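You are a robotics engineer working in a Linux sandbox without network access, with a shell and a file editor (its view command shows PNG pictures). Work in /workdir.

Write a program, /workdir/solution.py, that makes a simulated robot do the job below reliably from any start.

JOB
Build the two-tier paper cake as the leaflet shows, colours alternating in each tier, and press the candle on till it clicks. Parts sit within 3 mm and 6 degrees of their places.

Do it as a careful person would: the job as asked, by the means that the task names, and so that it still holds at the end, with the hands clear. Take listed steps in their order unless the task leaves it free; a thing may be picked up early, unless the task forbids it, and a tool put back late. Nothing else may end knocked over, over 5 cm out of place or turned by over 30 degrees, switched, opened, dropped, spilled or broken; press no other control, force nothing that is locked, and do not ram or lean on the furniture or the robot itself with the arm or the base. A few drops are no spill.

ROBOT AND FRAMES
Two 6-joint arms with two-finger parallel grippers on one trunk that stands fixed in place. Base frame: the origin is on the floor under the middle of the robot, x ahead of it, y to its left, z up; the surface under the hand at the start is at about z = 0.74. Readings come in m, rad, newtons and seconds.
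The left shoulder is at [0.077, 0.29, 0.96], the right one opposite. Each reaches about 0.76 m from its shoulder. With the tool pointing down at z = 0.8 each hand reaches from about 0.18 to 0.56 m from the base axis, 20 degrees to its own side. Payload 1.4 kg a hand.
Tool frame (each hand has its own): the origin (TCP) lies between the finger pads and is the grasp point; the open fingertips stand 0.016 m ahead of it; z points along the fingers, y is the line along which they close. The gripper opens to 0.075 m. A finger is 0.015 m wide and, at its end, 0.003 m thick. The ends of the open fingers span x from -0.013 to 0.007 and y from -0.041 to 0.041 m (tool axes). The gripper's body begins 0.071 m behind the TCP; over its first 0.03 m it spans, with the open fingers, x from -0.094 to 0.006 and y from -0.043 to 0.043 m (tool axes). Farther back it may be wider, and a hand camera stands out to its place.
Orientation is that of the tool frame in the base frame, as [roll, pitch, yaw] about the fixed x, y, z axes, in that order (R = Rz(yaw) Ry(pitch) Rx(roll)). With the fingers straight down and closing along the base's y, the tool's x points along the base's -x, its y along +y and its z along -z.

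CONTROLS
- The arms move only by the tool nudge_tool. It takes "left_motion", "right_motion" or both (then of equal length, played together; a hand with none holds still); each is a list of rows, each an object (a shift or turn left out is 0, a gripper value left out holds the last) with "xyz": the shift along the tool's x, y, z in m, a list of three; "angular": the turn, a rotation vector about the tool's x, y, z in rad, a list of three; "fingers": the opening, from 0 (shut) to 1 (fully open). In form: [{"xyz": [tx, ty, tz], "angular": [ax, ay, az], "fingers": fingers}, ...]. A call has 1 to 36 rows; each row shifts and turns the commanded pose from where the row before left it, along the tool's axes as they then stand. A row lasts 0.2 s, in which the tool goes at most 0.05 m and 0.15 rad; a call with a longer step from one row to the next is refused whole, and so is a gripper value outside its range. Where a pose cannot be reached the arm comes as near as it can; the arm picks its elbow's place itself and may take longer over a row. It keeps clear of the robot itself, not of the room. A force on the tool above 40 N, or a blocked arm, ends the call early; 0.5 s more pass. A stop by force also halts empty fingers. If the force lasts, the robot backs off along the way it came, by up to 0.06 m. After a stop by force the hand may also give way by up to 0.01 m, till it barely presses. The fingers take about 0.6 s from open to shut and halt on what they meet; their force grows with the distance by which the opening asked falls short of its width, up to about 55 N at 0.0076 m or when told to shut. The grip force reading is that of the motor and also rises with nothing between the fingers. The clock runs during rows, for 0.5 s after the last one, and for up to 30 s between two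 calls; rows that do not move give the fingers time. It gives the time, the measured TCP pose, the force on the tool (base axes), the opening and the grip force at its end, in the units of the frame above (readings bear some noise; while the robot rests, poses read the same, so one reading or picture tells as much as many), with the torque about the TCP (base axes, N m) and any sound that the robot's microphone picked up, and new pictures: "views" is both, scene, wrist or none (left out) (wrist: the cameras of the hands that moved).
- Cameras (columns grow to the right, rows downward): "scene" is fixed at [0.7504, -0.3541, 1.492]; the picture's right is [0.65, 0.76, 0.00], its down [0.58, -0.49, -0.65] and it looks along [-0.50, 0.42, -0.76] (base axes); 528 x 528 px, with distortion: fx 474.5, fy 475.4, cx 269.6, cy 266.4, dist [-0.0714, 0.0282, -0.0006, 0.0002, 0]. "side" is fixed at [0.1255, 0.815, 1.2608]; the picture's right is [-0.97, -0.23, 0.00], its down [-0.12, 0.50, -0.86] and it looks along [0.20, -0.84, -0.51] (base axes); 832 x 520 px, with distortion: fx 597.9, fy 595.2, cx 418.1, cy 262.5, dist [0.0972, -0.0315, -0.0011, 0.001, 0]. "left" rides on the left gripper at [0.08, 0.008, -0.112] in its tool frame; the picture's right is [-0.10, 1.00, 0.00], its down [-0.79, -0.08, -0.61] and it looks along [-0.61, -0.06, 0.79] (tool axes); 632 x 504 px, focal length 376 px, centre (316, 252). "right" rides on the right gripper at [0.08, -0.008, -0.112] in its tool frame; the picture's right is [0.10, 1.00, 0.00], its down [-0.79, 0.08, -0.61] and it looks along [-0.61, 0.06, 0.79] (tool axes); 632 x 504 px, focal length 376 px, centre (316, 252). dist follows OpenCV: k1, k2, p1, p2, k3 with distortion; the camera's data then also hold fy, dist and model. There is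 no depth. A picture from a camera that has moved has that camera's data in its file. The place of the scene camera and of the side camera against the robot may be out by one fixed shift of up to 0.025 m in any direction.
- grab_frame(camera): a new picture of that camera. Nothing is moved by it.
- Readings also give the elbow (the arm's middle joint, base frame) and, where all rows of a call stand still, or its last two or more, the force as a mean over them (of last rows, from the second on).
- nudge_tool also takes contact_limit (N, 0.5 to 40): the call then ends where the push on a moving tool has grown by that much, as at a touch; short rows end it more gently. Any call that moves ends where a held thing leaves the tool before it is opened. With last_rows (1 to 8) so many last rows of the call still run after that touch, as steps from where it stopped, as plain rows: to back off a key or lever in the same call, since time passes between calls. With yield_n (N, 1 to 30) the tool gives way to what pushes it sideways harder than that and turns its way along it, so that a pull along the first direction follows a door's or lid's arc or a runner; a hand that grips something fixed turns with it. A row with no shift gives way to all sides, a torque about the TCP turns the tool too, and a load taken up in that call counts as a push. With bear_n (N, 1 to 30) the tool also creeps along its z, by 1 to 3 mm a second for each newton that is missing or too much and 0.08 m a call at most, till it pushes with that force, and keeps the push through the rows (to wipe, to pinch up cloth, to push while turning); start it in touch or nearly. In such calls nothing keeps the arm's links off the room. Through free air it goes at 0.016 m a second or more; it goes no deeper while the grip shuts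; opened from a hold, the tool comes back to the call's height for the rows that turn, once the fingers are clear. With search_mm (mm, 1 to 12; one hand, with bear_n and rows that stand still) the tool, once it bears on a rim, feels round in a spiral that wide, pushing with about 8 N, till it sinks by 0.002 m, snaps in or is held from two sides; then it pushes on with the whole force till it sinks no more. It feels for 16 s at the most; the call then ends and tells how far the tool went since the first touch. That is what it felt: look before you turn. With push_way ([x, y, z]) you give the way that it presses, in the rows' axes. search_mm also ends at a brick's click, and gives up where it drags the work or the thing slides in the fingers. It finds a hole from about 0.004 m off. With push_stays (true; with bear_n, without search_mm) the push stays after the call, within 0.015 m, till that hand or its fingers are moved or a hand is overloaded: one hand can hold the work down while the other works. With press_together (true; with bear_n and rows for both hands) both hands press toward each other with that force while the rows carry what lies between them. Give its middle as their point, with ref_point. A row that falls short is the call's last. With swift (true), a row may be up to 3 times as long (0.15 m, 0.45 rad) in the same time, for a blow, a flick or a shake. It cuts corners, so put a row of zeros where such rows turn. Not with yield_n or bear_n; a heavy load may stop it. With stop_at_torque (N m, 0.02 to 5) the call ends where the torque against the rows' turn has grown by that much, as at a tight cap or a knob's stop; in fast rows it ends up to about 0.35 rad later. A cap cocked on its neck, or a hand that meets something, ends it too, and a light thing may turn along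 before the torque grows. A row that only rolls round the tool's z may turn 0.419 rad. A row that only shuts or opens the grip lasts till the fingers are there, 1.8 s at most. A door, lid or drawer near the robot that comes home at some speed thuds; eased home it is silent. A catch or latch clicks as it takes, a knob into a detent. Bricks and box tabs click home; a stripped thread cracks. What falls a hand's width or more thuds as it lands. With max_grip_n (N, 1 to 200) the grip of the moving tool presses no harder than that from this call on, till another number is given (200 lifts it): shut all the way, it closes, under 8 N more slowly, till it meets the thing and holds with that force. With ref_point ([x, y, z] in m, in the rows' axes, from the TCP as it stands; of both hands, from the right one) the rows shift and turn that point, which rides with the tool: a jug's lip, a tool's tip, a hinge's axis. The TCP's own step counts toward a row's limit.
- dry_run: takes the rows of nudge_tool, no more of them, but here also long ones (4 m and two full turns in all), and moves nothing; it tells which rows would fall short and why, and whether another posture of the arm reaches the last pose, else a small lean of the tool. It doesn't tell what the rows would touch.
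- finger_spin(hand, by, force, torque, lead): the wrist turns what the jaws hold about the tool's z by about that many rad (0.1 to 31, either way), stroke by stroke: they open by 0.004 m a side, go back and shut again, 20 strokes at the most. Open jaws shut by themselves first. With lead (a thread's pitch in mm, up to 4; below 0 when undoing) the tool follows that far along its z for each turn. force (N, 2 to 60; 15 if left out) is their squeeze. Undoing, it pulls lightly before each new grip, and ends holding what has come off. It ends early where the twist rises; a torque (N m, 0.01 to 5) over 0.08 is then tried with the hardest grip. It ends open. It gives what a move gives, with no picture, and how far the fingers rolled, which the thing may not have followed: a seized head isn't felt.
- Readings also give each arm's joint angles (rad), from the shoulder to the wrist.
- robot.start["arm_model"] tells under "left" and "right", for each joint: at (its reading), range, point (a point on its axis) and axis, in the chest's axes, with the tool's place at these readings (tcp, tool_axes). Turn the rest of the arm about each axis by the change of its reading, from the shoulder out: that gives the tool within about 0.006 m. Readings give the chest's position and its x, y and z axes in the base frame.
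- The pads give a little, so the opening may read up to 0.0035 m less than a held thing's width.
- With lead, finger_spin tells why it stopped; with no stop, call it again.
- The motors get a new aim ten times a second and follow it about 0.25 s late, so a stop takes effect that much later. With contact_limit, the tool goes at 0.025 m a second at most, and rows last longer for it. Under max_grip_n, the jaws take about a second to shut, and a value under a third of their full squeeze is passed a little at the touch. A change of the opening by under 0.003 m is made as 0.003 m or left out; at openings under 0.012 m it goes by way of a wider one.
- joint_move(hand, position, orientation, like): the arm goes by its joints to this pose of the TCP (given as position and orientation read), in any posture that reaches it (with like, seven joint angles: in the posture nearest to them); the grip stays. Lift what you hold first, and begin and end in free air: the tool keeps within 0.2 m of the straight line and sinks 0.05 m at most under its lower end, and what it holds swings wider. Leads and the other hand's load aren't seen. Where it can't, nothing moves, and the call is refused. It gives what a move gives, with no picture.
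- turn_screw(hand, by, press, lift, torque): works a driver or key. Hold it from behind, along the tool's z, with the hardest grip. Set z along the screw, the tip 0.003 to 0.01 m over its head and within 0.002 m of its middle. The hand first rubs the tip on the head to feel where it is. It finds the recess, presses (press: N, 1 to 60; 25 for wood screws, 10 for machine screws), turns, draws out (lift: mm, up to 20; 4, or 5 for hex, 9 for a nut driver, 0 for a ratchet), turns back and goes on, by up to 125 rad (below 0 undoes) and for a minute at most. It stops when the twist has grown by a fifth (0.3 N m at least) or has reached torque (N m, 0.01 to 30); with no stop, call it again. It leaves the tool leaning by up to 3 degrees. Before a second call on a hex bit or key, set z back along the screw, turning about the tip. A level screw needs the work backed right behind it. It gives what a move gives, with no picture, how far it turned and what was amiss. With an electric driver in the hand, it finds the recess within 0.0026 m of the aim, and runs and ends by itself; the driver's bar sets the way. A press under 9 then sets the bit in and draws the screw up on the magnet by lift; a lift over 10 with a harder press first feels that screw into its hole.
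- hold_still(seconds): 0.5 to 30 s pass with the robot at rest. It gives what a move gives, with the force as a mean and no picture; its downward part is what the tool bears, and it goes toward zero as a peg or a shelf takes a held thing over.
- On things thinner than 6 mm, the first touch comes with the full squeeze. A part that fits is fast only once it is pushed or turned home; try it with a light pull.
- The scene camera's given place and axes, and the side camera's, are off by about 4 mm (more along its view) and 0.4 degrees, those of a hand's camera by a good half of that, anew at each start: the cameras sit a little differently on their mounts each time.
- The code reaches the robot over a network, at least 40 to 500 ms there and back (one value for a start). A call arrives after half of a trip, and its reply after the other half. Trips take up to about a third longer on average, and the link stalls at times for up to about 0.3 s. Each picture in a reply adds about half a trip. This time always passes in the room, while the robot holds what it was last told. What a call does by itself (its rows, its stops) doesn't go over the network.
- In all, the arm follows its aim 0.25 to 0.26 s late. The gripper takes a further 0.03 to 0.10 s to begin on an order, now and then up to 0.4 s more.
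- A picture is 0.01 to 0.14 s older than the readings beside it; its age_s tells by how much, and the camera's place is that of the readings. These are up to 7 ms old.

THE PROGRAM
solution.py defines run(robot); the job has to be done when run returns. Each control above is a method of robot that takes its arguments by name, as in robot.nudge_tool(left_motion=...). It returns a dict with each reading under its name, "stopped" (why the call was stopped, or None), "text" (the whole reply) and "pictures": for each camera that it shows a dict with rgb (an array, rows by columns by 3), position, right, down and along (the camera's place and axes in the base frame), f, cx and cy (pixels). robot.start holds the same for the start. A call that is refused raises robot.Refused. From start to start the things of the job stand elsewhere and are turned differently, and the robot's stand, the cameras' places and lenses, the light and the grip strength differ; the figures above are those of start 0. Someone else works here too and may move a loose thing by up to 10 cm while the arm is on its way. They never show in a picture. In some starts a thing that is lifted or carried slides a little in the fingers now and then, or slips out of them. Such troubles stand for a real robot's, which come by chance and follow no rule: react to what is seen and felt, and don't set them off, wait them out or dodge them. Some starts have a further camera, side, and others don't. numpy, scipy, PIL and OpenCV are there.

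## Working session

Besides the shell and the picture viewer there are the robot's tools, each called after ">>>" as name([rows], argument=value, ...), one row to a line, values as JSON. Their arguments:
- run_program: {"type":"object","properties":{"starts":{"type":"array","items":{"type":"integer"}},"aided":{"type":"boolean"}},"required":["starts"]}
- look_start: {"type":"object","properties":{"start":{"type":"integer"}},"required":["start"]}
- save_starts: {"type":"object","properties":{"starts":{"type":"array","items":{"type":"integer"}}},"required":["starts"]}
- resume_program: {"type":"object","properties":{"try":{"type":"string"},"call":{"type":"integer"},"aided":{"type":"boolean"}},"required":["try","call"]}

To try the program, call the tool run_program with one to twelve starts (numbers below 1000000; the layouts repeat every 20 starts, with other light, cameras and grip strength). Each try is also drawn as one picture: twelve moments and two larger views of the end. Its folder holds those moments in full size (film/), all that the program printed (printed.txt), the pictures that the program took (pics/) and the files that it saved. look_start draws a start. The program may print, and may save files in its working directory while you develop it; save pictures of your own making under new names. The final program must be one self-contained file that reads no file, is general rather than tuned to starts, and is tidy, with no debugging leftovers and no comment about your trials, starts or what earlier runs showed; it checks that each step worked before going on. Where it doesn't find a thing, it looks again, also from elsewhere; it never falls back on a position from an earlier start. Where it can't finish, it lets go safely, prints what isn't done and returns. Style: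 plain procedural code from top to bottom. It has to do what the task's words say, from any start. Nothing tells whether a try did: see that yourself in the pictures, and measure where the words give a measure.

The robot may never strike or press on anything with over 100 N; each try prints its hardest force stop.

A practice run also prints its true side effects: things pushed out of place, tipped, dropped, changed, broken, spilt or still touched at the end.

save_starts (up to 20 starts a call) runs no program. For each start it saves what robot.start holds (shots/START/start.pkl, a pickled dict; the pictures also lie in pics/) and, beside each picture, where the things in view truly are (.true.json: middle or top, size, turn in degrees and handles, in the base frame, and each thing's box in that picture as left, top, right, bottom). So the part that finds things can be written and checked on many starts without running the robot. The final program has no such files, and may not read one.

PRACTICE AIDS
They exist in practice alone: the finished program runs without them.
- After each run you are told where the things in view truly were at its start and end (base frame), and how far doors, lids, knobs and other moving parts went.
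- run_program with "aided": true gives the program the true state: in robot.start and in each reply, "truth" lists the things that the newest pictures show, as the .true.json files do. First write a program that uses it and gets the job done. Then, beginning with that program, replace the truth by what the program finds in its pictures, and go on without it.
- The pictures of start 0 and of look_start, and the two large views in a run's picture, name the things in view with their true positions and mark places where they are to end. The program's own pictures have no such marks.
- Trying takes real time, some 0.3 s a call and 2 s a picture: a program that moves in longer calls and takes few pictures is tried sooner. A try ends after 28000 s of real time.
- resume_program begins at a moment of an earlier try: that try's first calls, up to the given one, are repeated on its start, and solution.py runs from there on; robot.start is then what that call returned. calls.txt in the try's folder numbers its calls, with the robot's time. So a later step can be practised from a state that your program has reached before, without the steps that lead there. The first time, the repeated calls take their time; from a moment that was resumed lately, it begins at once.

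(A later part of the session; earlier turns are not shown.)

```bash
cd /workdir; cat src/p4_vision.py
```

```text
# ---------------------------------------------------------------- the filter

SIZE = 2 * ARM_SIZE + 6 * len(KIT)
FIT_SLACK = np.diag(np.r_[[0.15] * 3, [0.003] * 3] ** 2)
GOOD_MATCH = 0.55


def start_filter(start):
    state.update(reply=start, spread=np.zeros((SIZE, SIZE)), parts=[], tray=np.zeros((0, 2)))
    for hand in HANDS:
        arm = state[hand] = load_arm(start, hand)
        arm["last_look"] = joints_now(hand)
        pose, twists = true_tool(arm, arm["last_look"])
        rows = (inv(adjoint(pose)) @ twists)[:3]
        state["spread"][arm["columns"], arm["columns"]] = np.linalg.solve(
            np.eye(ARM_SIZE) + np.diag(ERROR_SPREAD ** 2) @ rows.T @ rows / 10 ** 2, np.diag(ERROR_SPREAD ** 2))
    for index, kind in enumerate(KIT):
        first = 2 * ARM_SIZE + 6 * index
        state["parts"].append({"kind": kind, "pose": None, "hand": None, "doubt": True, "match": None,
                               "seat": None, "columns": slice(first, first + 6)})


def known_parts():
    return [part for part in state["parts"] if part["pose"] is not None]


def pose_of(part):
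    return tool_now(part["hand"]) @ part["pose"] if part["hand"] else part["pose"]


def middle_of(part):
    return carried(pose_of(part), MODELS[part["kind"]]["middle"])


def loosen(part, level, upward, tip, turn):
    """Allow that a part has moved by about so much."""
    turn = 0 if MODELS[part["kind"]]["round"] else turn
    state["spread"][part["columns"], part["columns"]] += np.diag(np.square([level, level, upward, tip, tip, turn]))


def put(part, pose, *spread):
    """Set the pose of a part afresh."""
    part["pose"] = pose
    state["spread"][part["columns"]] = state["spread"][:, part["columns"]] = 0
    loosen(part, *spread)


def forget_play(hand):
    """What the arm model misses holds only near the posture in which it was seen."""
    arm, joints = state[hand], joints_now(hand)
    keep = 0.95 * np.exp(-norm(joints - arm["last_look"]) / 0.7)
    columns = np.arange(SIZE)[arm["columns"]][PLAY]
    arm["last_look"] = joints
    arm["errors"][PLAY] *= keep
    state["spread"][columns] *= keep
    state["spread"][:, columns] *= keep
    state["spread"][columns, columns] += (1 - keep ** 2) * ERROR_SPREAD[PLAY] ** 2


def snapshot():
    return (state["spread"].copy(), [state[hand]["errors"].copy() for hand in HANDS],
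            [part["pose"] for part in state["parts"]])


def restore(saved):
    state["spread"] = saved[0].copy()
    for hand, errors in zip(HANDS, saved[1]):
        state[hand]["errors"] = errors.copy()
    for part, pose in zip(state["parts"], saved[2]):
        part["pose"] = pose


def advance(step):
    for hand in HANDS:
        state[hand]["errors"] += step[state[hand]["columns"]]
    for part in known_parts():
        middle = MODELS[part["kind"]]["middle"]
        shift, turn = step[part["columns"]].reshape(2, 3)
        part["pose"] = part["pose"] @ frame(middle + shift, turn) @ frame(-middle)


def filter_step(terms, taken):
    """The step that best meets the terms, after the step already taken, and the new spread."""
    weight, pull = np.zeros((SIZE, SIZE)), np.zeros(SIZE)
    for link, rows, misses, weights in terms:
        local = (rows.T * weights) @ rows
        slack = link.T @ inv(np.eye(6) + local @ FIT_SLACK)
        weight += slack @ local @ link
        pull += slack @ ((rows.T * weights) @ misses)
    spread = np.linalg.solve(np.eye(SIZE) + state["spread"] @ weight, state["spread"])
    spread = (spread + spread.T) / 2
    return spread @ (pull + weight @ taken) - taken, spread


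# ---------------------------------------------------------------- seeing

def make_view(hand, picture):
    arm, rgb = state[hand], picture["rgb"].astype(np.float32)
    logs = np.log(cv2.GaussianBlur(rgb, (0, 0), 0.8) + 4)
    tint = np.dstack([logs[..., 0] - logs[..., 1], logs[..., 2] - logs[..., 1], logs[..., 1]])
    teal = (tint[..., 0] < -0.1) & (abs(tint[..., 1] + 0.02) < 0.22) & (tint[..., 2] > 4.2)
    arm["teal"] += teal.sum() * np.r_[np.median(tint[teal], 0), 1] if teal.any() else 0
    view = {"hand": hand, "tint": tint - (arm["teal"][:3] / arm["teal"][3]).astype(np.float32), "maps": {},
            "lab": cv2.GaussianBlur(cv2.cvtColor(rgb / 255, cv2.COLOR_RGB2Lab), (0, 0), 0.8),
            "f": picture["f"], "centre": np.array([picture["cx"], picture["cy"]]) - 0.5,
            "size": np.array(rgb.shape[1::-1]), "joints": joints_now(hand), "gap": gap_now(hand)}
    aim(view)
    return view


def aim(view):
    """Bring the camera of a view, and all that can hide things in it, up to the filter."""
    arm = state[view["hand"]]
    view["tool"], view["twists"] = true_tool(arm, view["joints"])
    view["camera"] = view["tool"] @ arm["mount"] @ frame(*arm["errors"][MOUNT].reshape(2, 3))
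    view["near"] = [(view["tool"], solid + (0, 0, 0, 2.5)) for solid in gripper_solids(view["gap"])]
    view["far"] = []
    for part in known_parts():
        view["near" if part["hand"] else "far"] += [(pose_of(part), solid) for solid in MODELS[part["kind"]]["solids"]]


def project(view, points):
    local = (points - view["camera"][:3, 3]) @ view["camera"][:3, :3]
    return local[..., :2] / np.maximum(local[..., 2:], 1) * view["f"] + view["centre"]


def in_sight(view, points, solids):
    """The indices of the points that lie in the picture with no solid before them."""
    eye, pixels = view["camera"][:3, 3], project(view, points)
    seen = np.flatnonzero(((pixels > 4) & (pixels < view["size"] - 5)).all(1))
    points = points + 2 * (eye - points) / norm(eye - points, axis=1)[:, None]
    for pose, planes in solids:
        normals = planes[:, :3] @ pose[:3, :3].T
        start = (points[seen] - pose[:3, 3]) @ normals.T - planes[:, 3]
        change = normals @ (eye - pose[:3, 3]) - planes[:, 3] - start + 1e-9
        enter = np.where(change < 0, -start / change, 0).max(1, initial=0)
        seen = seen[enter >= np.where(change > 0, -start / change, 1).min(1, initial=1)]
    return seen


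def likeness(tint, colours):
    table = COLOUR_TABLE[colours]
    return np.exp(-0.5 * np.square((tint - table[..., :3]) / table[..., 3:]).sum(-1))


def link_of(view, part):
    """How the filter's state moves a part against the camera, in the axes of the part."""
    columns, link = state[view["hand"]]["columns"], np.zeros((6, SIZE))
    link[:, columns][:, MOUNT] = -adjoint(view["camera"])
    if not part["hand"]:
        link[:, columns] -= view["twists"]
    centre = pose_of(part) @ frame(MODELS[part["kind"]]["middle"])
    link = inv(adjoint(centre)) @ link
    if "columns" in part:
        link[:, part["columns"]] = np.eye(6)
    return link, centre


def pixel_rows(view, centre, points, normals):
    """How far points move along normals in the picture as their part moves."""
    local = (points - view["camera"][:3, 3]) @ view["camera"][:3, :3]
    slope = np.c_[normals, -(normals * local[:, :2]).sum(1) / local[:, 2]] * view["f"] / local[:, 2:]
    slope = slope @ view["camera"][:3, :3].T @ centre[:3, :3]
    return np.c_[slope, np.cross(carried(inv(centre), points), slope)]


def outline(view, part):
    """The visible outline of a part: points, pixels, outward normals in the picture and colours."""
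    model, pose, eye = MODELS[part["kind"]], pose_of(part), view["camera"][:3, 3]
    edges = [model["edges"]]
    for x, radius, low, high, count, colour in model["posts"]:
        ray = (carried(inv(pose), eye) - (x, 0, 0)) * (1, 1, 0)
        for side in (-1, 1):
            out = rotation(side * np.arccos(min(radius / norm(ray), 1)) * UP) @ ray / norm(ray)
            edges.append(line(radius * out + (x, 0, low), radius * out + (x, 0, high), count, -out, NONE, colour))
    edges = np.vstack(edges)
    points = carried(pose, edges[:, :3])
    along, inward, facing = (edges[:, i:i + 3] @ pose[:3, :3].T for i in (3, 6, 9))
    rays = (eye - points) / norm(eye - points, axis=1)[:, None]
    keep = (abs((along * rays).sum(1)) < 0.95) & (~facing.any(1) | ((facing * rays).sum(1) > 0.15))
    keep = np.flatnonzero(keep)
    keep = keep[in_sight(view, points[keep], view["near"] + view["far"] if "columns" in part else [])]
    points, along, inward = points[keep], along[keep], inward[keep]
    pixels = project(view, points)
    normals = (project(view, points + 0.1 * along) - pixels)[:, ::-1] * (1, -1)
    normals /= norm(normals, axis=1)[:, None]
    normals[((project(view, points + 0.01 * inward) - pixels) * normals).sum(1) > 0] *= -1
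    return points, pixels, normals, edges[keep, 12].astype(int)


def edges_near(view, pixels, normals, colours, reach):
    """Steps in the picture along each normal: their offsets, and how well each fits the colour."""
    steps, along = np.arange(-reach - 2, reach + 3), normals[:, ::-1] * (1, -1)
    lab = tint = 0
    for aside in (-1.5, 0, 1.5):
        xy = ((pixels + aside * along)[:, None] + steps[:, None] * normals[:, None]).astype(np.float32)
        lab = lab + cv2.remap(view["lab"], xy, None, cv2.INTER_LINEAR, borderMode=cv2.BORDER_REPLICATE) / 3
        tint = tint + cv2.remap(view["tint"], xy, None, cv2.INTER_LINEAR, borderMode=cv2.BORDER_REPLICATE) / 3
    slope = norm(lab[:, 2:] - lab[:, :-2], axis=2)
    before, here, after = slope[:, :-2], slope[:, 1:-1], slope[:, 2:]
    peak = (here > before) & (here >= after)
    offsets = steps[2:-2] + peak * 0.5 * (before - after) / np.minimum(before - 2 * here + after, -1e-6)
    inside = np.sqrt(likeness(tint[:, :-4], colours[:, None])) * np.where(colours == COLOUR["any"], 0.5, 1)[:, None]
    return offsets, peak * here ** 2 / (here ** 2 + 16) * (0.05 + 0.95 * inside)


def fit_outlines(view, parts):
    """Fit the filter to the edges in the view, and note in each part how well it matches."""
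    taken, spread = np.zeros(SIZE), state["spread"]
    for shrinks in ((1, 0.7), (0.5, 0.35), (0.2, 0)):
        samples = []
        for part in parts:
            points, pixels, normals, colours = outline(view, part)
            part["match"] = None
            if np.count_nonzero(colours) >= 14:
                link, centre = link_of(view, part)
                rows = pixel_rows(view, centre, points, normals)
                blur = np.clip(np.sqrt(((rows @ link @ state["spread"]) * (rows @ link)).sum(1)), 2, 7)
                reach = int(3 + 2.2 * shrinks[0] * blur.max())
                samples.append((part, link, rows, colours, blur, *edges_near(view, pixels, normals, colours, reach)))
        step = np.zeros(SIZE)
        for shrink in np.repeat(shrinks, 2):
            terms = []
            for part, link, rows, colours, blur, offsets, strengths in samples:
                width = np.maximum(shrink * blur, 1)
                odds = strengths * np.exp(-0.5 * ((offsets - (rows @ (link @ step))[:, None]) / width[:, None]) ** 2)
                total = odds.sum(1)
                found = total / (total + 0.15)
                part["match"] = found[colours > 0].mean()
                terms.append((link, rows, (odds * offsets).sum(1) / (total + 1e-9), found / width ** 2))
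            step, spread = filter_step(terms, taken)
        advance(step)
        taken += step
        aim(view)
    state["spread"] = spread


def open_pixels(view):
    """Where the picture is not covered by the hand or what it holds."""
    if "open" not in view:
        columns, rows = np.meshgrid(*(np.arange(2, size, 4) for size in view["size"]))
        rays = np.c_[(np.c_[columns.ravel(), rows.ravel()] - view["centre"]) / view["f"], np.ones(rows.size)]
        mask = np.zeros(rows.size, np.float32)
        mask[in_sight(view, carried(view["camera"], 400 * rays), view["near"])] = 1
        view["open"] = cv2.resize(mask.reshape(rows.shape), tuple(view["size"]), interpolation=cv2.INTER_NEAREST)
    return view["open"]


def colour_scores(view, faces, places, turn):
    """How well the face samples show their colours when turned and set at each of the places."""
    pixels = project(view, places[:, None] + faces[:, :3] @ rotation(turn * UP).T)
    pixels = np.clip(np.rint(pixels), 0, view["size"] - 1).astype(int)
    index = pixels[..., 1] * view["size"][0] + pixels[..., 0]
    shown, scores = open_pixels(view).ravel()[index], np.ones(len(places))
    colours = np.unique(faces[:, 3]).astype(int)
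    for colour in colours:
        if abs(colour) not in view["maps"]:
            view["maps"][abs(colour)] = np.sqrt(likeness(view["tint"], abs(colour))).ravel()
        group = faces[:, 3] == colour
        hits, count = (view["maps"][abs(colour)][index[:, group]] * shown[:, group]).sum(1), shown[:, group].sum(1)
        if colour > 0:
            scores *= (hits / np.maximum(count, 0.6 * group.sum())) ** (1 / (colours > 0).sum())
        else:
            scores *= 1 - 0.7 * hits / np.maximum(count, 1)
    return scores


def colour_search(view, faces, pivot, radius, turn, count=1):
    """The best level moves, within a radius and a turn about pivot, of face samples: (score, move)."""
    faces = faces - np.r_[pivot, 0]
    step = np.clip(radius / 4, 2, 6)
    line_of_steps = np.arange(-(radius // step), radius // step + 1) * step
    places = pivot + np.array(np.meshgrid(line_of_steps, line_of_steps, 0)).reshape(3, -1).T
    places = places[(abs(project(view, places) - view["centre"]) < view["size"] / 2 + 60).all(1)]
    turns = np.arange(-(turn // (step / 18)), turn // (step / 18) + 1) * step / 18
    scores = np.array([colour_scores(view, faces, places, angle) for angle in turns])
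    around = np.array(np.meshgrid((-1, 0, 1), (-1, 0, 1), 0)).reshape(3, -1).T
    moves = []
    while len(moves) < count and scores.size and scores.max() > 0.2:
        row, column = np.unravel_index(scores.argmax(), scores.shape)
        place, angle = places[column], turns[row]
        scores[:, norm(places - place, axis=1) < 22] = 0
        for fine in (step / 2, step / 3, step / 5):
            angles = angle + (np.array([-1, 0, 1]) * fine / 18 if turn else np.zeros(1))
            local = np.array([colour_scores(view, faces, place + fine * around, a) for a in angles])
            row, column = np.unravel_index(local.argmax(), local.shape)
            place, angle = place + fine * around[column], angles[row]
        moves.append((local.max(), frame(place, angle * UP) @ frame(-pivot)))
    return moves


def faces_of(kind, pose):
    faces = MODELS[kind]["faces"]
    return np.c_[carried(pose, faces[:, :3]), faces[:, 3]]


def align(view, part):
    """Find a part by its colours where the filter is too unsure to go by edges."""
    link, centre = link_of(view, part)
    unsure = np.sqrt(np.diag(link @ state["spread"] @ link.T))
    faces = faces_of(part["kind"], part["pose"])
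    seen = faces[in_sight(view, faces[:, :3], view["near"] + view["far"])]
    if unsure[:2].max() < 1.5 or len(seen) < 0.6 * len(faces):
        return
    turn = 0 if MODELS[part["kind"]]["round"] else 3 * unsure[5] + 0.1
    for score, move in colour_search(view, faces, centre[:3, 3], min(3 * unsure[:2].max() + 4, 45), turn):
        if score > 0.45:
            points = seen[:, :3].repeat(2, 0)
            normals = np.tile(np.eye(2), (len(seen), 1))
            misses = ((project(view, carried(move, points)) - project(view, points)) * normals).sum(1)
            rows = pixel_rows(view, centre, points, normals)
            weights = np.full(len(rows), 0.5 / np.square(rows[:, :2]).sum())
            step, state["spread"] = filter_step([(link, rows, misses, weights)], np.zeros(SIZE))
            advance(step)
            aim(view)


def discover(view, kind):
    """Give what shows of this kind, and is not yet explained, to the parts that are in doubt."""
    model, camera = MODELS[kind], view["camera"]
    family = [part for part in state["parts"] if part["kind"] == kind]
    ahead = camera[:3, :3] @ (0, -0.3, 1)
    rest = frame(camera[:3, 3] + ahead * (TRAY_HEIGHT - camera[2, 3]) / ahead[2])
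    pivot, radius = carried(rest, model["middle"]), 1.1 * (camera[2, 3] - TRAY_HEIGHT)
    for score, move in colour_search(view, faces_of(kind, rest), pivot, radius, 0 if model["round"] else np.pi,
                                     len(family) + 2):
        place = carried(move, pivot)
        doubted = [part for part in family if part["doubt"] and not part["hand"]]
        explained = any(norm((middle_of(part) - place)[:2]) < (25 if part["match"] else 45)
                        for part in family if not part["doubt"])
        if score < 0.4 or explained or not doubted:
            continue
        part = min(doubted, key=lambda other: 150 if other["pose"] is None else norm(middle_of(other) - place))
        saved = snapshot()
        best = (0.64, saved, None)
        for turn in (0, -2.1, 2.1) if kind in SMALL else (0,):
            restore(saved)
            put(part, move @ rest @ frame(model["middle"] + (4, 0, 0), turn * UP) @ frame(-model["middle"] - (4, 0, 0)),
                3, 0.3 if kind == "drum" else 4, 0.003 if kind == "drum" else 0.05, 0.1)
            aim(view)
            fit_outlines(view, [part])
            if (part["match"] or 0) > best[0]:
                best = (part["match"], snapshot(), part["match"])
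        restore(best[1])
        part.update(match=best[2], doubt=best[2] is None)
        aim(view)


def note_tray(view):
    """Widen the known floor of the tray by the largest teal patch in the view."""
    teal = (likeness(view["tint"][::4, ::4], COLOUR["teal"]) > 0.3).astype(np.uint8)
    count, labels, stats, _ = cv2.connectedComponentsWithStats(cv2.erode(teal, np.ones((3, 3))))
    if count > 1 and stats[1:, 4].max() > 400 and any(part["match"] for part in known_parts() if not part["hand"]):
        pixels = 4 * np.argwhere(labels == 1 + stats[1:, 4].argmax())[:, ::-1]
        rays = np.c_[(pixels - view["centre"]) / view["f"], np.ones(len(pixels))] @ view["camera"][:3, :3].T
        rays = rays[rays[:, 2] < -0.6]
        eye = view["camera"][:3, 3]
        points = np.vstack([state["tray"], (eye + rays * (TRAY_HEIGHT - eye[2]) / rays[:, 2:])[:, :2]])
        state["tray"] = cv2.convexHull(points.astype(np.float32))[:, 0] if len(points) else points


def study(hand, picture):
    """Take in a new picture from a hand's camera."""
    forget_play(hand)
    view = make_view(hand, picture)
    fingers = [{"kind": kind, "hand": hand, "pose": frame((0, side * view["gap"] / 2, 0))}
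               for kind, side in (("finger+", 1), ("finger-", -1))]
    parts = [part for part in known_parts() if part["hand"] in (None, hand)]
    for part in parts:
        if not part["doubt"] and not part["hand"]:
            align(view, part)
    saved = snapshot()
    for _ in range(4):
        fit_outlines(view, fingers + parts)
        poor = [part for part in parts if part["match"] is not None and part["match"] < GOOD_MATCH]
        if not poor:
            break
        limit = (min(part["match"] for part in poor) + GOOD_MATCH) / 2
        parts = [part for part in parts if part["match"] is None or part["match"] > limit]
        restore(saved)
        aim(view)
    for part in known_parts():
        if part["match"] is not None:
            part["doubt"] = part["match"] < GOOD_MATCH
    for kind in dict.fromkeys(part["kind"] for part in state["parts"] if part["doubt"] and not part["hand"]):
        discover(view, kind)
    note_tray(view)
    return view
```

```bash
cd /workdir; cat dev/mk.sh dev/wrap.py dev/lib.py dev/show.py dev/x1.py dev/t_plan.py dev/t_log.py
```

```text
#!/bin/bash
# mk.sh [extra file]: development build of solution.py
cd /workdir; cat src/p*.py $1 dev/wrap.py > solution.py; python3 -m py_compile solution.py


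# ---- development wrapper
import pickle,time,json,glob,sys,os,traceback
exec(open('/workdir/dev/show.py').read())
LOG=[];PIC=[0]
class Spy:
    def __init__(s,robot): s.r=robot;s.start=robot.start;s.Refused=robot.Refused;s.n=0;LOG.append(('start',{},s.pack(robot.start)))
    def pack(s,r): return {**r,'pictures':{k:{**p,'rgb':cv2.imencode('.png',p['rgb'])[1]} for k,p in (r.get('pictures') or {}).items()}}
    def __getattr__(s,name):
        def call(**kw):
            r=getattr(s.r,name)(**kw);s.n+=1;LOG.append((name,kw,s.pack(r)))
            extra=[l for l in r['text'].split('\n') if l and not l.startswith(('left_','right_','time_s','chest','left joints','right joints'))]
            if (extra and name not in('grab_frame','dry_run')) or r.get('stopped'): print('   !!',s.n,name,r.get('stopped'),extra)
            return r
        return call
def P(*a): print('%4d %6.1f'%(state['robot'].n,state['reply'].get('time_s',0)),*a)
_study=study
def study(hand,picture):
    v=_study(hand,picture);n=state['robot'].n
    cv2.imwrite('v%04d.jpg'%n,draw(v,picture['rgb']),[1,88]);held=held_by(hand)
    P('look',hand,matches())
    return v
def miss_of(hand,goal,point=NONE):
    t=tool_now(hand);return np.r_[carried(t,point)-carried(goal,point),np.degrees(rotation_vector(t@inv(goal)))].round(1)
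_glide=glide
def glide(hand,goal,*a,**k):
    ok=_glide(hand,goal,*a,**k);P('glide',miss_of(hand,goal),'dq',((joints_now(hand)-joints_for(state[hand],goal)[0])*1e3).round(0),'F',state['reply'][hand+'_wrist_force']);return ok
_travel=travel
def travel(hand,goal,*a,**k):
    ok=_travel(hand,goal,*a,**k);P('travel',hand,goal[:3,3].round(0),miss_of(hand,goal),'q',joints_now(hand));return ok
_settle=settle
def settle(hand,goal,point=NONE,*a,**k):
    n=state['robot'].n;ok=_settle(hand,goal,point,*a,**k);P('settle',ok,state['robot'].n-n,miss_of(hand,goal,point));return ok
_run=run
def run(robot):
    spy=Spy(robot);t=time.process_time()
    try: _run(spy)
    except Exception: traceback.print_exc(file=sys.stdout)
    print('cpu',time.process_time()-t)
    pickle.dump(LOG,open('log.pkl','wb'));pickle.dump({k:v for k,v in state.items() if k!='robot'},open('state.pkl','wb'))
import pickle,time,json,glob,sys,os
exec(compile(''.join(open(f).read() for f in sorted(glob.glob('/workdir/src/p*.py'))),'/workdir/tmp/all.py','exec'))
open('/workdir/tmp/all.py','w').write(''.join(open(f).read() for f in sorted(glob.glob('/workdir/src/p*.py'))))
exec(open('/workdir/dev/show.py').read())
np.set_printoptions(precision=2,suppress=True,linewidth=170)
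def draw(view,rgb,k=2):
    im=cv2.resize(rgb[:,:,::-1],None,fx=k,fy=k,interpolation=cv2.INTER_CUBIC);aim(view)
    fingers=[{"kind":kind,"hand":view['hand'],"pose":frame((0,side*view["gap"]/2,0))} for kind,side in(("finger+",1),("finger-",-1))]
    for p in known_parts()+fingers:
        if p['hand'] not in(None,view['hand']): continue
        px=outline(view,p)[1]
        for u in px: cv2.circle(im,tuple(int(v) for v in np.rint(((u+.5)*k-.5)*16)),int(8*k+2),(0,0,255) if p.get('doubt') else (0,255,0),-1,cv2.LINE_AA,4)
        if len(px) and p.get('match') is not None: cv2.putText(im,'%d:%.2f'%([q is p for q in state['parts']].index(True),p['match']),tuple(int(v) for v in px.mean(0)*k),0,.3*k,(255,0,0),k)
    return im
def truth_list(things):
    B=[]
    for t in things:
        n=t['name'].split();R=rotation(np.radians(t['yaw'])*UP);c=np.array(t['centre'])*1e3;c[2]=t['foot_top_z'][0]*1e3
        if 'wedge' in n: B.append((n[1],frame(c-R@[48.5 if n[0]=='large' else 32,0,0],R),t['tilt']))
        elif 'drum' in n or 'board' in n: B.append(('drum' if 'drum' in n else 'board',frame(c),t['tilt']))
    return B
def truth_start(s):
    T={}
    for f in glob.glob(f'/workdir/shots/{s}/pics/*.true.json'):
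        for t in json.load(open(f))['things']: T[(t['name'],tuple(t['centre']))]=t
    return truth_list([T[k] for k in sorted(T)])
def compare(B):
    "rigid fit of the estimate to the truth; residuals"
    pr=[]
    for i,p in enumerate(state['parts']):
        if p['pose'] is None or p['hand']: continue
        m=MODELS[p['kind']]['middle'];c=[(norm(carried(T,m)-middle_of(p)),j) for j,(k,T,_) in enumerate(B) if k==p['kind']]
        if c: pr.append((i,p,B[min(c)[1]][1],min(c)[0]))
    if len(pr)<2: return pr,None,None
    a=np.array([middle_of(p) for _,p,_,_ in pr]);b=np.array([carried(T,MODELS[p['kind']]['middle']) for _,p,T,_ in pr])
    a0,b0=a-a.mean(0),b-b.mean(0);th=np.arctan2((a0[:,0]*b0[:,1]-a0[:,1]*b0[:,0]).sum(),(a0[:,:2]*b0[:,:2]).sum())
    r=a0@rotation(th*UP).T-b0
    e=np.array([np.r_[rr,0 if MODELS[p['kind']]['round'] else np.degrees(wrapped(heading(p['pose'])+th-heading(T))),np.degrees(tilt(p['pose']))] for rr,(_,p,T,_) in zip(r,pr)])
    return pr,e,np.r_[a.mean(0)-b.mean(0),np.degrees(th)]
def matches(): return ' '.join(('%d:%.2f%s'%(i,p['match'],'?'*int(p['doubt']))) for i,p in enumerate(state['parts']) if p['match'] is not None)
def run(robot):
    state['robot']=robot;start_filter(robot.start)
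    for h in HANDS: study(h,robot.start['pictures'][h])
    for h in HANDS: anchor(h)
    for h in HANDS: travel(h,tool_pose(PARKED[h]))
    for h,y in (('left',250),('right',-130)):
        for x in (250,340,430):
            travel(h,tool_pose((x,y,990),0,-0.1));look(h)
        travel(h,tool_pose(PARKED[h]))
    h='left';part=min((p for p in known_parts() if p['kind']=='pink'),key=lambda p:abs(middle_of(p)[0]-380));m=MODELS['pink']
    g=grasp_of(m,-heading(part['pose'])+0.9,0)
    travel(h,shifted(part['pose']@g,55*UP),36);look(h)
    rng=np.random.default_rng(0)
    for i in range(14):
        G=shifted(part['pose']@g,55*UP+rng.uniform(-1,1,3)*(10 if i%2 else 3))
        glide(h,G);settle(h,G)
    G=shifted(part['pose']@g,20*UP);glide(h,G);settle(h,G);look(h)
    G=part['pose']@g;glide(h,G,5);settle(h,G);look(h)
    set_fingers(h,0,max_grip_n=10);P(gap_now(h),state['reply'][h+'_grasp_force']);look(h)
    part['hand']=h;put(part,inv(tool_now(h))@part['pose'],1.5,1.5,.04,.04)
    def rep(): P('held',(inv(g@part['pose']))[:3,3],np.degrees(rotation_vector(g@part['pose'])),gap_now(h),state['reply'][h+'_grasp_force'],np.sqrt(np.diag(state['spread'])[part['columns']])*[1,1,1,57,57,57])
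    look(h);rep()
    glide(h,shifted(G,15*UP));loosen(part,1,1,.03,.03);look(h);rep()
    glide(h,shifted(G,75*UP));loosen(part,1,1,.03,.03);look(h);rep()
    state['reply']=robot.hold_still(seconds=20);loosen(part,1,1,.03,.03);look(h);rep()
    travel(h,tool_pose((300,100,960),-1));loosen(part,1,1,.03,.03);look(h);rep()
    travel(h,shifted(G,75*UP));loosen(part,1,1,.03,.03);look(h);rep()
    glide(h,shifted(G,5*UP));glide(h,G,2);look(h);rep()
    set_fingers(h,30);T=pose_of(part);part['hand']=None;put(part,T,1,1,.03,.03);look(h)
    glide(h,shifted(G,55*UP));look(h)
exec(open('/workdir/dev/lib.py').read())
for s in map(int,sys.argv[1:]):
    d=pickle.load(open(f'/workdir/shots/{s}/start.pkl','rb'));start_filter(d);B=truth_start(s);t=time.time()
    for k,T,_ in B: p=next(p for p in state['parts'] if p['kind']==k and p['pose'] is None);p['pose']=T
    D=state['parts'][0]['pose'][:3,3];state['parts'][16]['pose']=frame(D+(55,-180,0))
    xs=[middle_of(p) for p in known_parts() if p['kind'] in LARGE];x0=np.min(xs,0)[0]-52
    state['tray']=np.array([[x0,D[1]-390],[x0+305,D[1]-390],[x0+305,D[1]+390],[x0,D[1]+390]],float);out=[]
    for k,angs,z,rise,o in (('pink',(0,90,180,270),12,62,10),('brown',(45,135,225,315),12,62,10),('board',(0,),52,74,0),('yellow',(270,30,150),55,62,7),('white',(330,90,210),55,62,7),('candle',(0,),103,30,0)):
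        goals=[frame(D+z*UP,a*DEGREE*UP) for a in angs];goals.sort(key=lambda g:-norm(carried(g,MODELS[k]['grip'])[:2]-(60,300 if k in LARGE else -300)))
        for g in goals:
            for tr in range(3):
                W=plan([p for p in known_parts() if p['kind']==k and p['seat'] is None],g@frame((o,0,0)),rise)
                if not W: out.append(k[:2]+':NONE');p=[p for p in known_parts() if p['kind']==k and p['seat'] is None][0];p['pose']=g;p['seat']=1;break
                w=W[0];out.append('%s:%s%d/%.1f%s'%(k[:2],w['hand'][0],round(w['lean']/DEGREE),w['cost'],'>' if w['relay'] else ''))
                if w['relay']: w['part']['pose']=turned(w['part'],w['goal'],w['steps'])
                else: w['part']['pose']=g;w['part']['seat']=1;break
    print(s,D[:2],'%.0fs'%(time.time()-t),' '.join(out),flush=True)
exec(open('/workdir/dev/lib.py').read())
run_=sys.argv[1];s=int(run_.split('start')[1]);L=pickle.load(open(f'/workdir/runs/{run_}/log.pkl','rb'))
start_filter(L[0][1]);B=truth_start(s);prof=[];V=[]
for i,(tag,r,_) in enumerate(L):
    state['reply']=r
    for h in HANDS:
        if h in (r.get('pictures') or {}):
            t=time.time();v=study(h,r['pictures'][h]);pr,e,g=compare(B)
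            print(i,h,'%.1fs'%(time.time()-t),matches(),'' if e is None else np.abs(e).max(0))
            cv2.imwrite(f'/workdir/tmp/l_{s}_{i}_{h}.png',draw(v,r['pictures'][h]['rgb']))
            V.append((i,h,snapshot(),r))
            c=state['parts'][16]
            if c['match'] and not c['doubt']:
                ray=(carried(inv(c['pose']),v['camera'][:3,3]))*(1,1,0);ray/=norm(ray)
                P=carried(c['pose'],ray*7.4+np.arange(0,46,1.)[:,None]*UP);px=project(v,P).astype(np.float32)
                prof.append(cv2.remap(v['tint'],px[None],None,cv2.INTER_LINEAR)[0])
                print('   flame',cv2.remap(v['tint'],project(v,carried(c['pose'],[[0,0,56.]])).astype(np.float32)[None],None,cv2.INTER_LINEAR)[0], 'view elev',np.degrees(np.arctan2(*(lambda d:(d[2],norm(d[:2])))(v['camera'][:3,3]-middle_of(c)))).round())
print(g);print(np.c_[[i for i,*_ in pr],e])
for h in HANDS: print(h,state[h]['errors']/np.maximum(ERROR_SPREAD,1e-9))
if prof: print(np.c_[np.arange(46),np.median(prof,0)].T)
pickle.dump(V,open(f'/workdir/tmp/V{s}.pkl','wb'))
```

View /workdir/start0/pics/000_scene.png

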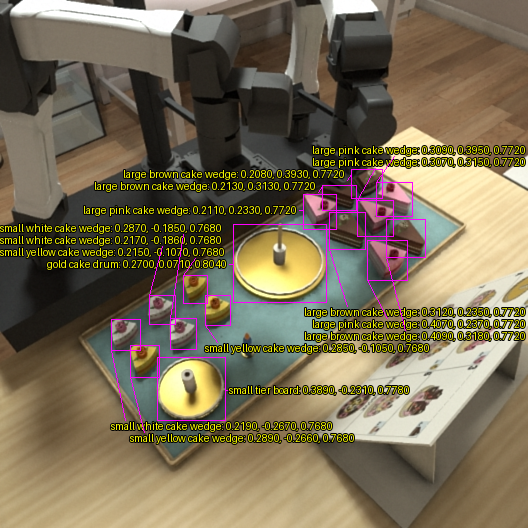

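```bash
cd /workdir; ls runs runs/008_start10 | head -80; cat runs/008_start10/printed.txt | tail -60; cat runs/008_start10/calls.txt | tail -5
```

```text
runs:
002_start5
003_start10
004_start10
005_start4
007_start10
008_start10

runs/008_start10:
calls.txt
film
film.png
log.pkl
pics
printed.txt
solution.py
state.pkl
v0000.jpg
v0006.jpg
v0008.jpg
v0010.jpg
v0013.jpg
v0015.jpg
v0017.jpg
v0020.jpg
v0100.jpg
v0104.jpg
v0106.jpg
v0107.jpg
v0109.jpg
v0111.jpg
v0113.jpg
v0115.jpg
v0117.jpg
v0120.jpg
v0122.jpg
v0124.jpg
  21   62.6 glide [-1.5 -1.  -1.  -0.1 -0.1  0.2] dq [-0. -5. 12. -7. -2.  2.] F [-1.7, -0.6, -0.9]
  23   65.6 settle True 2 [-0.1 -0.1 -0.4  0.2 -0.3  0. ]
  24   67.5 glide [ 1.   0.   0.6  0.2 -0.2 -0.3] dq [ 3. -3.  0. -3.  1. -2.] F [0.5, 0.4, -0.2]
  26   70.5 settle True 2 [-0.2  0.2  0.7  0.3  0.  -0.2]
  27   72.3 glide [-0.2  0.9 -1.2  0.3 -0.3  0.3] dq [ -2.  -3.   9. -12.   2.   3.] F [-0.4, -0.2, 0.3]
  33   81.4 settle True 6 [-0.1  0.2 -1.   0.2 -0.2  0. ]
  34   83.3 glide [-0.6 -0.3 -0.3  0.4 -0.5 -0.2] dq [  1. -11.  15. -15.   1.  -2.] F [-2.2, -1.2, -0.7]
  39   91.0 settle True 5 [-0.3 -0.2  1.1  0.1  0.   0.3]
  40   92.7 glide [ 1.4 -0.5  0.3  0.2 -0.7  0.2] dq [  2.  -8.   8. -12.  -2.   5.] F [-0.8, 0.1, -0.7]
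  47  103.4 settle False 7 [ 0.6  0.7 -0.7  0.4  0.   0. ]
  48  105.1 glide [ 1.   0.1 -0.6  0.2 -0.3 -0.2] dq [ 1. -1.  4. -9. -0. -2.] F [1.4, 0.9, 0.8]
  55  115.8 settle False 7 [ 0.8  0.4 -1.   0.5 -0.2 -0.1]
  56  117.5 glide [ 0.6  0.2  0.1 -0.  -0.4  0.1] dq [-2. -3.  3. -6. -3.  1.] F [0.8, 0.3, -0.4]
  58  120.5 settle True 2 [ 0.4  0.4  0.2 -0.1 -0.3  0.3]
  59  122.3 glide [ 0.8  0.1  0.3  0.3 -0.4 -0.1] dq [ 1. -6.  5. -8.  0. -1.] F [-0.6, -0.3, -0.7]
  61  125.3 settle True 2 [ 0.5  0.3  0.4  0.2 -0.4 -0.1]
  62  127.0 glide [-1.3  0.9 -0.5 -0.1 -0.1  0. ] dq [-5. -3.  7. -5. -2. -5.] F [-1.7, 0.1, -0.5]
  67  134.7 settle True 5 [ 0.   0.1 -0.2 -0.1 -0.5  0.2]
  68  136.4 glide [-1.  -1.5 -0.8 -0.  -0.   0. ] dq [ 2. -5. 10. -6. -1.  3.] F [-1.1, 0.3, -0.9]
  70  139.4 settle True 2 [-0.3 -0.1 -0.1  0.1 -0.3  0.1]
  71  141.2 glide [ 2.   1.5 -0.1  0.4 -0.4 -0. ] dq [-0.  1. -2. -7.  2. -1.] F [1.4, 0.5, -0.6]
  78  151.8 settle False 7 [ 0.6  0.2 -0.5 -0.  -0.2 -0. ]
  79  153.3 glide [-1.  -0.3  0.2  0.2 -0.2  0. ] dq [ 0. -7.  9. -5.  2.  1.] F [-0.9, -0.6, -0.7]
  83  159.4 settle True 4 [ 0.2 -0.1  0.3 -0.1 -0.5  0.3]
  84  160.9 glide [ 1.2 -0.   0.3  0.3 -0.4 -0.2] dq [ 3. -4.  3. -7.  2. -0.] F [-0.9, -0.5, 0.0]
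  88  167.0 settle True 4 [-0.4  0.1  0.6  0.4  0.  -0.2]
  89  168.5 glide [ 2.5  0.7 -0.5  0.4 -0.4 -0.1] dq [ 3.  2. -2. -8.  3.  1.] F [0.5, -0.8, 0.1]
  95  177.6 settle True 6 [-0.4 -0.  -0.   0.2  0.3 -0.2]
  96  179.8 glide [ 1.5  1.8  2.4  0.3 -0.3  0.3] dq [-3. -5. -6.  4.  2.  2.] F [1.2, 1.0, 0.0]
  99  184.4 settle True 3 [ 0.4 -0.4  1.1 -0.6 -0.5 -0.1]
 100  184.4 look left 1:0.77 4:0.68 6:0.77 8:0.71
 101  187.3 glide [ 0.7 -0.3  0.4  0.2 -0.4  0.1] dq [ 2. -6.  6. -8.  1.  3.] F [-1.1, -0.7, -0.2]
 103  190.4 settle True 2 [ 0.2  0.3  0.9  0.3 -0.1  0.1]
 104  190.4 look left 1:0.76 4:0.64 6:0.79 8:0.69
 105  193.8 18.9 13.5
 106  193.8 look left 1:0.76 4:0.56 6:0.78 8:0.66
 107  193.8 look left 1:0.75 4:0.68 6:0.79 8:0.68
 107  193.8 held [-0.27 -1.11  1.75] [-0.08 -0.71  0.2 ] 18.9 13.5 [0.23 0.26 0.5  0.48 0.29 0.26]
 108  196.4 glide [ 1.1  1.2 -0.9  0.2 -0.4  0.1] dq [ -2.   1.   2. -10.   0.   1.] F [1.1, 1.5, 0.1]
 109  196.4 look left 1:0.78 4:0.63 6:0.77 8:0.71
 109  196.4 held [-0.14 -0.89  1.2 ] [-1.29  0.04 -0.15] 18.9 13.6 [0.23 0.26 0.48 0.48 0.3  0.26]
 110  199.8 glide [-0.2 -0.9 -0.3  0.2 -0.3 -0. ] dq [ 2. -7. 10. -9.  0.  2.] F [0.4, -0.5, 0.7]
 111  199.8 look left 1:0.80 4:0.55? 6:0.80 8:0.75
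 111  199.8 held [-0.14 -0.9   1.18] [-1.28  0.04 -0.15] 18.9 13.6 [1.03 1.03 1.11 1.78 1.74 1.73]
 113  221.4 look left 1:0.81 4:0.56 6:0.79 8:0.74
 113  221.4 held [-0.17 -0.22  0.05] [-2.13  0.49  0.93] 18.9 13.4 [0.23 0.26 0.52 0.5  0.29 0.27]
 114  229.0 travel left [300. 100. 960.] [-0.1 -0.5 -1.  -0.2  0.1 -0.2] q [ 0.74  0.21  1.66  1.19  1.55 -0.29]
 115  229.0 look left 0:0.76 4:0.73 12:0.76 14:0.79 15:0.76 16:0.70
 115  229.0 held [-0.48 -1.41  1.31] [-0.09 -0.87  0.18] 18.9 13.7 [0.23 0.24 0.49 0.4  0.28 0.24]
 116  236.8 travel left [357. 408. 878.] [-0.   0.2  0.2  0.3 -0.2 -0.2] q [-0.5   0.29  1.89  0.86  1.57  0.39]
 117  236.8 look left 1:0.80 4:0.53? 6:0.80 8:0.74
 117  236.8 held [-0.48 -1.42  1.29] [-0.1  -0.87  0.18] 18.9 13.6 [1.03 1.03 1.11 1.76 1.73 1.73]
 118  240.8 glide [ 0.3 -0.4  0.7  0.4 -0.2 -0.4] dq [ 4. -6.  5. -5.  4. -3.] F [0.2, 0.1, 0.1]
 119  242.7 glide [ 1.2  0.2  1.   0.3 -0.2 -0. ] dq [ 2. -4. -1. -1.  2.  2.] F [1.1, 1.1, 0.3]
 120  242.7 look left 1:0.77 4:0.68 6:0.79 8:0.69
 120  242.7 held [-0.26 -0.88  1.57] [ 0.05 -0.66  0.5 ] 18.9 13.7 [0.23 0.26 0.48 0.47 0.28 0.25]
 122  245.3 look left 1:0.78 4:0.59 6:0.79 8:0.69
 123  248.5 glide [-0.2 -0.  -0.4  0.2 -0.  -0.1] dq [ 1. -1.  3. -3.  2. -0.] F [0.1, -0.3, 0.1]
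 124  248.5 look left 1:0.80 4:0.77 6:0.79 8:0.72
cpu 11.867300231
120 242.9 s grab_frame
121 245.3 s nudge_tool
122 245.5 s grab_frame
123 248.5 s nudge_tool
124 248.7 s grab_frame
```

View /workdir/runs/008_start10/v0111.jpg

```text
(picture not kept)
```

```bash
cd /workdir; python3 - <<'E'
import pickle
L=pickle.load(open('runs/008_start10/log.pkl','rb'))
print(L[105][2]['text'])
print([k for k in L[105][2]])
print(L[0][2].get('truth'))
E
grep -rn "would fall short" runs/*/printed.txt | head -5 | cut -c1-600
```

```text
time_s: 193.8
left_position: [0.3452, 0.4365, 0.8041]
left_orientation: [-3.105, 0.087, -2.251]
left_wrist_force: [0.0, 0.4, 0.6]
left_mean force: [-0.31, -0.19, -0.02]
left_moment: [0.01, 0.04, 0.04]
left_finger_gap: 0.0189
left_grasp_force: 13.5
left_joint angles: [-0.499, 0.438, 0.0, 2.019, 0.59, 1.571, 0.389]
left_elbow: [0.176, 0.3631, 1.1989]
right_position: [0.2509, -0.428, 0.9567]
right_orientation: [-3.125, 0.04, -3.101]
right_wrist_force: [0.5, -1.2, 0.5]
right_mean force: [0.27, -0.08, -0.13]
right_moment: [0.0, -0.01, -0.01]
right_finger_gap: 0.075
right_grasp_force: 0.1
right_joint angles: [-0.497, -0.056, 0.0, 1.967, 1.189, 1.564, -0.536]
right_elbow: [0.0651, -0.3021, 1.224]
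left joints allow a turn about the tool's z of: [2.618, -1.745]
chest position: [-0.0, -0.0, 0.9601]
chest axes: [[1.0, 0.0, 0.0], [0.0, 1.0, 0.0], [0.0, 0.0, 1.0]]
['stopped', 'text', 'time_s', 'left_position', 'left_orientation', 'left_wrist_force', 'left_mean force', 'left_moment', 'left_finger_gap', 'left_grasp_force', 'left_joint angles', 'left_elbow', 'right_position', 'right_orientation', 'right_wrist_force', 'right_mean force', 'right_moment', 'right_finger_gap', 'right_grasp_force', 'right_joint angles', 'right_elbow', "left joints allow a turn about the tool's z of", 'chest position', 'chest axes', 'truth', 'pictures']
[{'name': 'gold cake drum', 'centre': [0.385, 0.097, 0.804], 'size': [0.194, 0.194, 0.118], 'yaw': -90.0, 'tilt': 0, 'foot_top_z': [0.745, 0.863]}, {'name': 'large pink cake wedge', 'centre': [0.265, 0.265, 0.772], 'size': [0.073, 0.065, 0.054], 'yaw': 0.0, 'tilt': 0, 'foot_top_z': [0.745, 0.799]}, {'name': 'large brown cake wedge', 'centre': [0.269, 0.345, 0.772], 'size': [0.073, 0.065, 0.054], 'yaw': 180.0, 'tilt': 0, 'foot_top_z': [0.745, 0.799]}, {'name': 'large pink cake wedge', 'centre': [0.364, 0.345, 0.772], 'size': [0.073, 0.065, 0.054], 'yaw': 0.0, 'tilt': 0, 'foot_top_z': [0.745, 0.799]}, {'name': 'large brown cake wedge', 'centre': [0.266, 0.425, 0.772], 'size': [0.073, 0.065, 0.054], 'yaw': 0.0, 'tilt': 0, 'foot_top_z': [0.745, 0.799]}, {'name': 'large pink cake wedge', 'centre': [0.367, 0.425, 0.772], 'size': [0.073, 0.065, 0.054], 'yaw': 180.0, 'tilt': 0, 'foot_top_z': [0.745, 0.799]}, {'name': 'large brown cake wedge', 'centre': [0.367, 0.265, 0.772], 'size': [0.073, 0.065, 0.054], 'yaw': 180.0, 'tilt': 0, 'foot_top_z': [0.745, 0.799]}, {'name': 'large pink cake wedge', 'centre': [0.461, 0.264, 0.772], 'size': [0.073, 0.065, 0.054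], 'yaw': 0.0, 'tilt': 0, 'foot_top_z': [0.745, 0.799]}, {'name': 'large brown cake wedge', 'centre': [0.465, 0.344, 0.772], 'size': [0.073, 0.065, 0.054], 'yaw': 180.0, 'tilt': 0, 'foot_top_z': [0.745, 0.799]}, {'name': 'small tier board', 'centre': [0.432, -0.203, 0.778], 'size': [0.113, 0.113, 0.051], 'yaw': -90.0, 'tilt': 0, 'foot_top_z': [0.753, 0.804]}, {'name': 'small yellow cake wedge', 'centre': [0.261, -0.075, 0.768], 'size': [0.04, 0.051, 0.046], 'yaw': 9.0, 'tilt': 0, 'foot_top_z': [0.745, 0.791]}, {'name': 'small white cake wedge', 'centre': [0.261, -0.155, 0.768], 'size': [0.04, 0.051, 0.046], 'yaw': -7.0, 'tilt': 0, 'foot_top_z': [0.745, 0.791]}, {'name': 'small yellow cake wedge', 'centre': [0.331, -0.075, 0.768], 'size': [0.04, 0.051, 0.046], 'yaw': -11.0, 'tilt': 0, 'foot_top_z': [0.745, 0.791]}, {'name': 'small white cake wedge', 'centre': [0.261, -0.235, 0.768], 'size': [0.04, 0.051, 0.046], 'yaw': 6.0, 'tilt': 0, 'foot_top_z': [0.745, 0.791]}, {'name': 'small yellow cake wedge', 'centre': [0.331, -0.236, 0.768], 'size': [0.04, 0.051, 0.046], 'yaw': 12.0, 'tilt': 0, 'foot_top_z': [0.745, 0.791]}, {'name': 'small white cake wedge', 'centre': [0.331, -0.155, 0.768], 'size': [0.04, 0.051, 0.046], 'yaw': -4.0, 'tilt': 0, 'foot_top_z': [0.745, 0.791]}]
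runs/007_start10/printed.txt:8:0 800 31 left hand would fall short: row 18, 19, 20, 21, 22, 23, 24, 25, 26, 27, 28, 29, 30, 31 (row 18: the arm would meet the robot's body; short by 0.008 m and 0.0 rad; no clear posture reaches the last pose from here) ['stopped', 'text', 'left hand would fall short', 'truth', 'pictures']
runs/007_start10/printed.txt:9:0 830 31 left hand would fall short: row 16, 17, 18, 19, 20, 21, 22, 23, 24, 25, 26, 27, 28, 29, 30, 31 (row 16: the arm would meet the robot's body; short by 0.008 m and 0.0 rad; no clear posture reaches the last pose from here) ['stopped', 'text', 'left hand would fall short', 'truth', 'pictures']
runs/007_start10/printed.txt:10:0 860 31 left hand would fall short: row 16, 17, 18, 19, 20, 21, 22, 23, 24, 25, 26, 27, 28, 29, 30, 31 (row 16: the arm would meet the robot's body; short by 0.003 m and 0.0 rad; no clear posture reaches the last pose from here) ['stopped', 'text', 'left hand would fall short', 'truth', 'pictures']
runs/007_start10/printed.txt:11:1.57 800 31 left hand would fall short: row 14, 15, 16, 17, 18, 19, 20, 21, 22, 23, 24, 25, 26, 27, 28, 29, 30, 31 (row 14: the arm would meet the robot's body; short by 0.005 m and 0.0 rad; no clear posture reaches the last pose from here) ['stopped', 'text', 'left hand would fall short', 'truth', 'pictures']
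runs/007_start10/printed.txt:12:1.57 830 31 left hand would fall short: row 16, 17, 18, 19, 20, 21, 22, 23, 24, 25, 26, 27, 28, 29, 30, 31 (row 16: the arm would meet the robot's body; short by 0.005 m and 0.0 rad; no clear posture reaches the last pose from here) ['stopped', 'text', 'left hand would fall short', 'truth', 'pictures']
```

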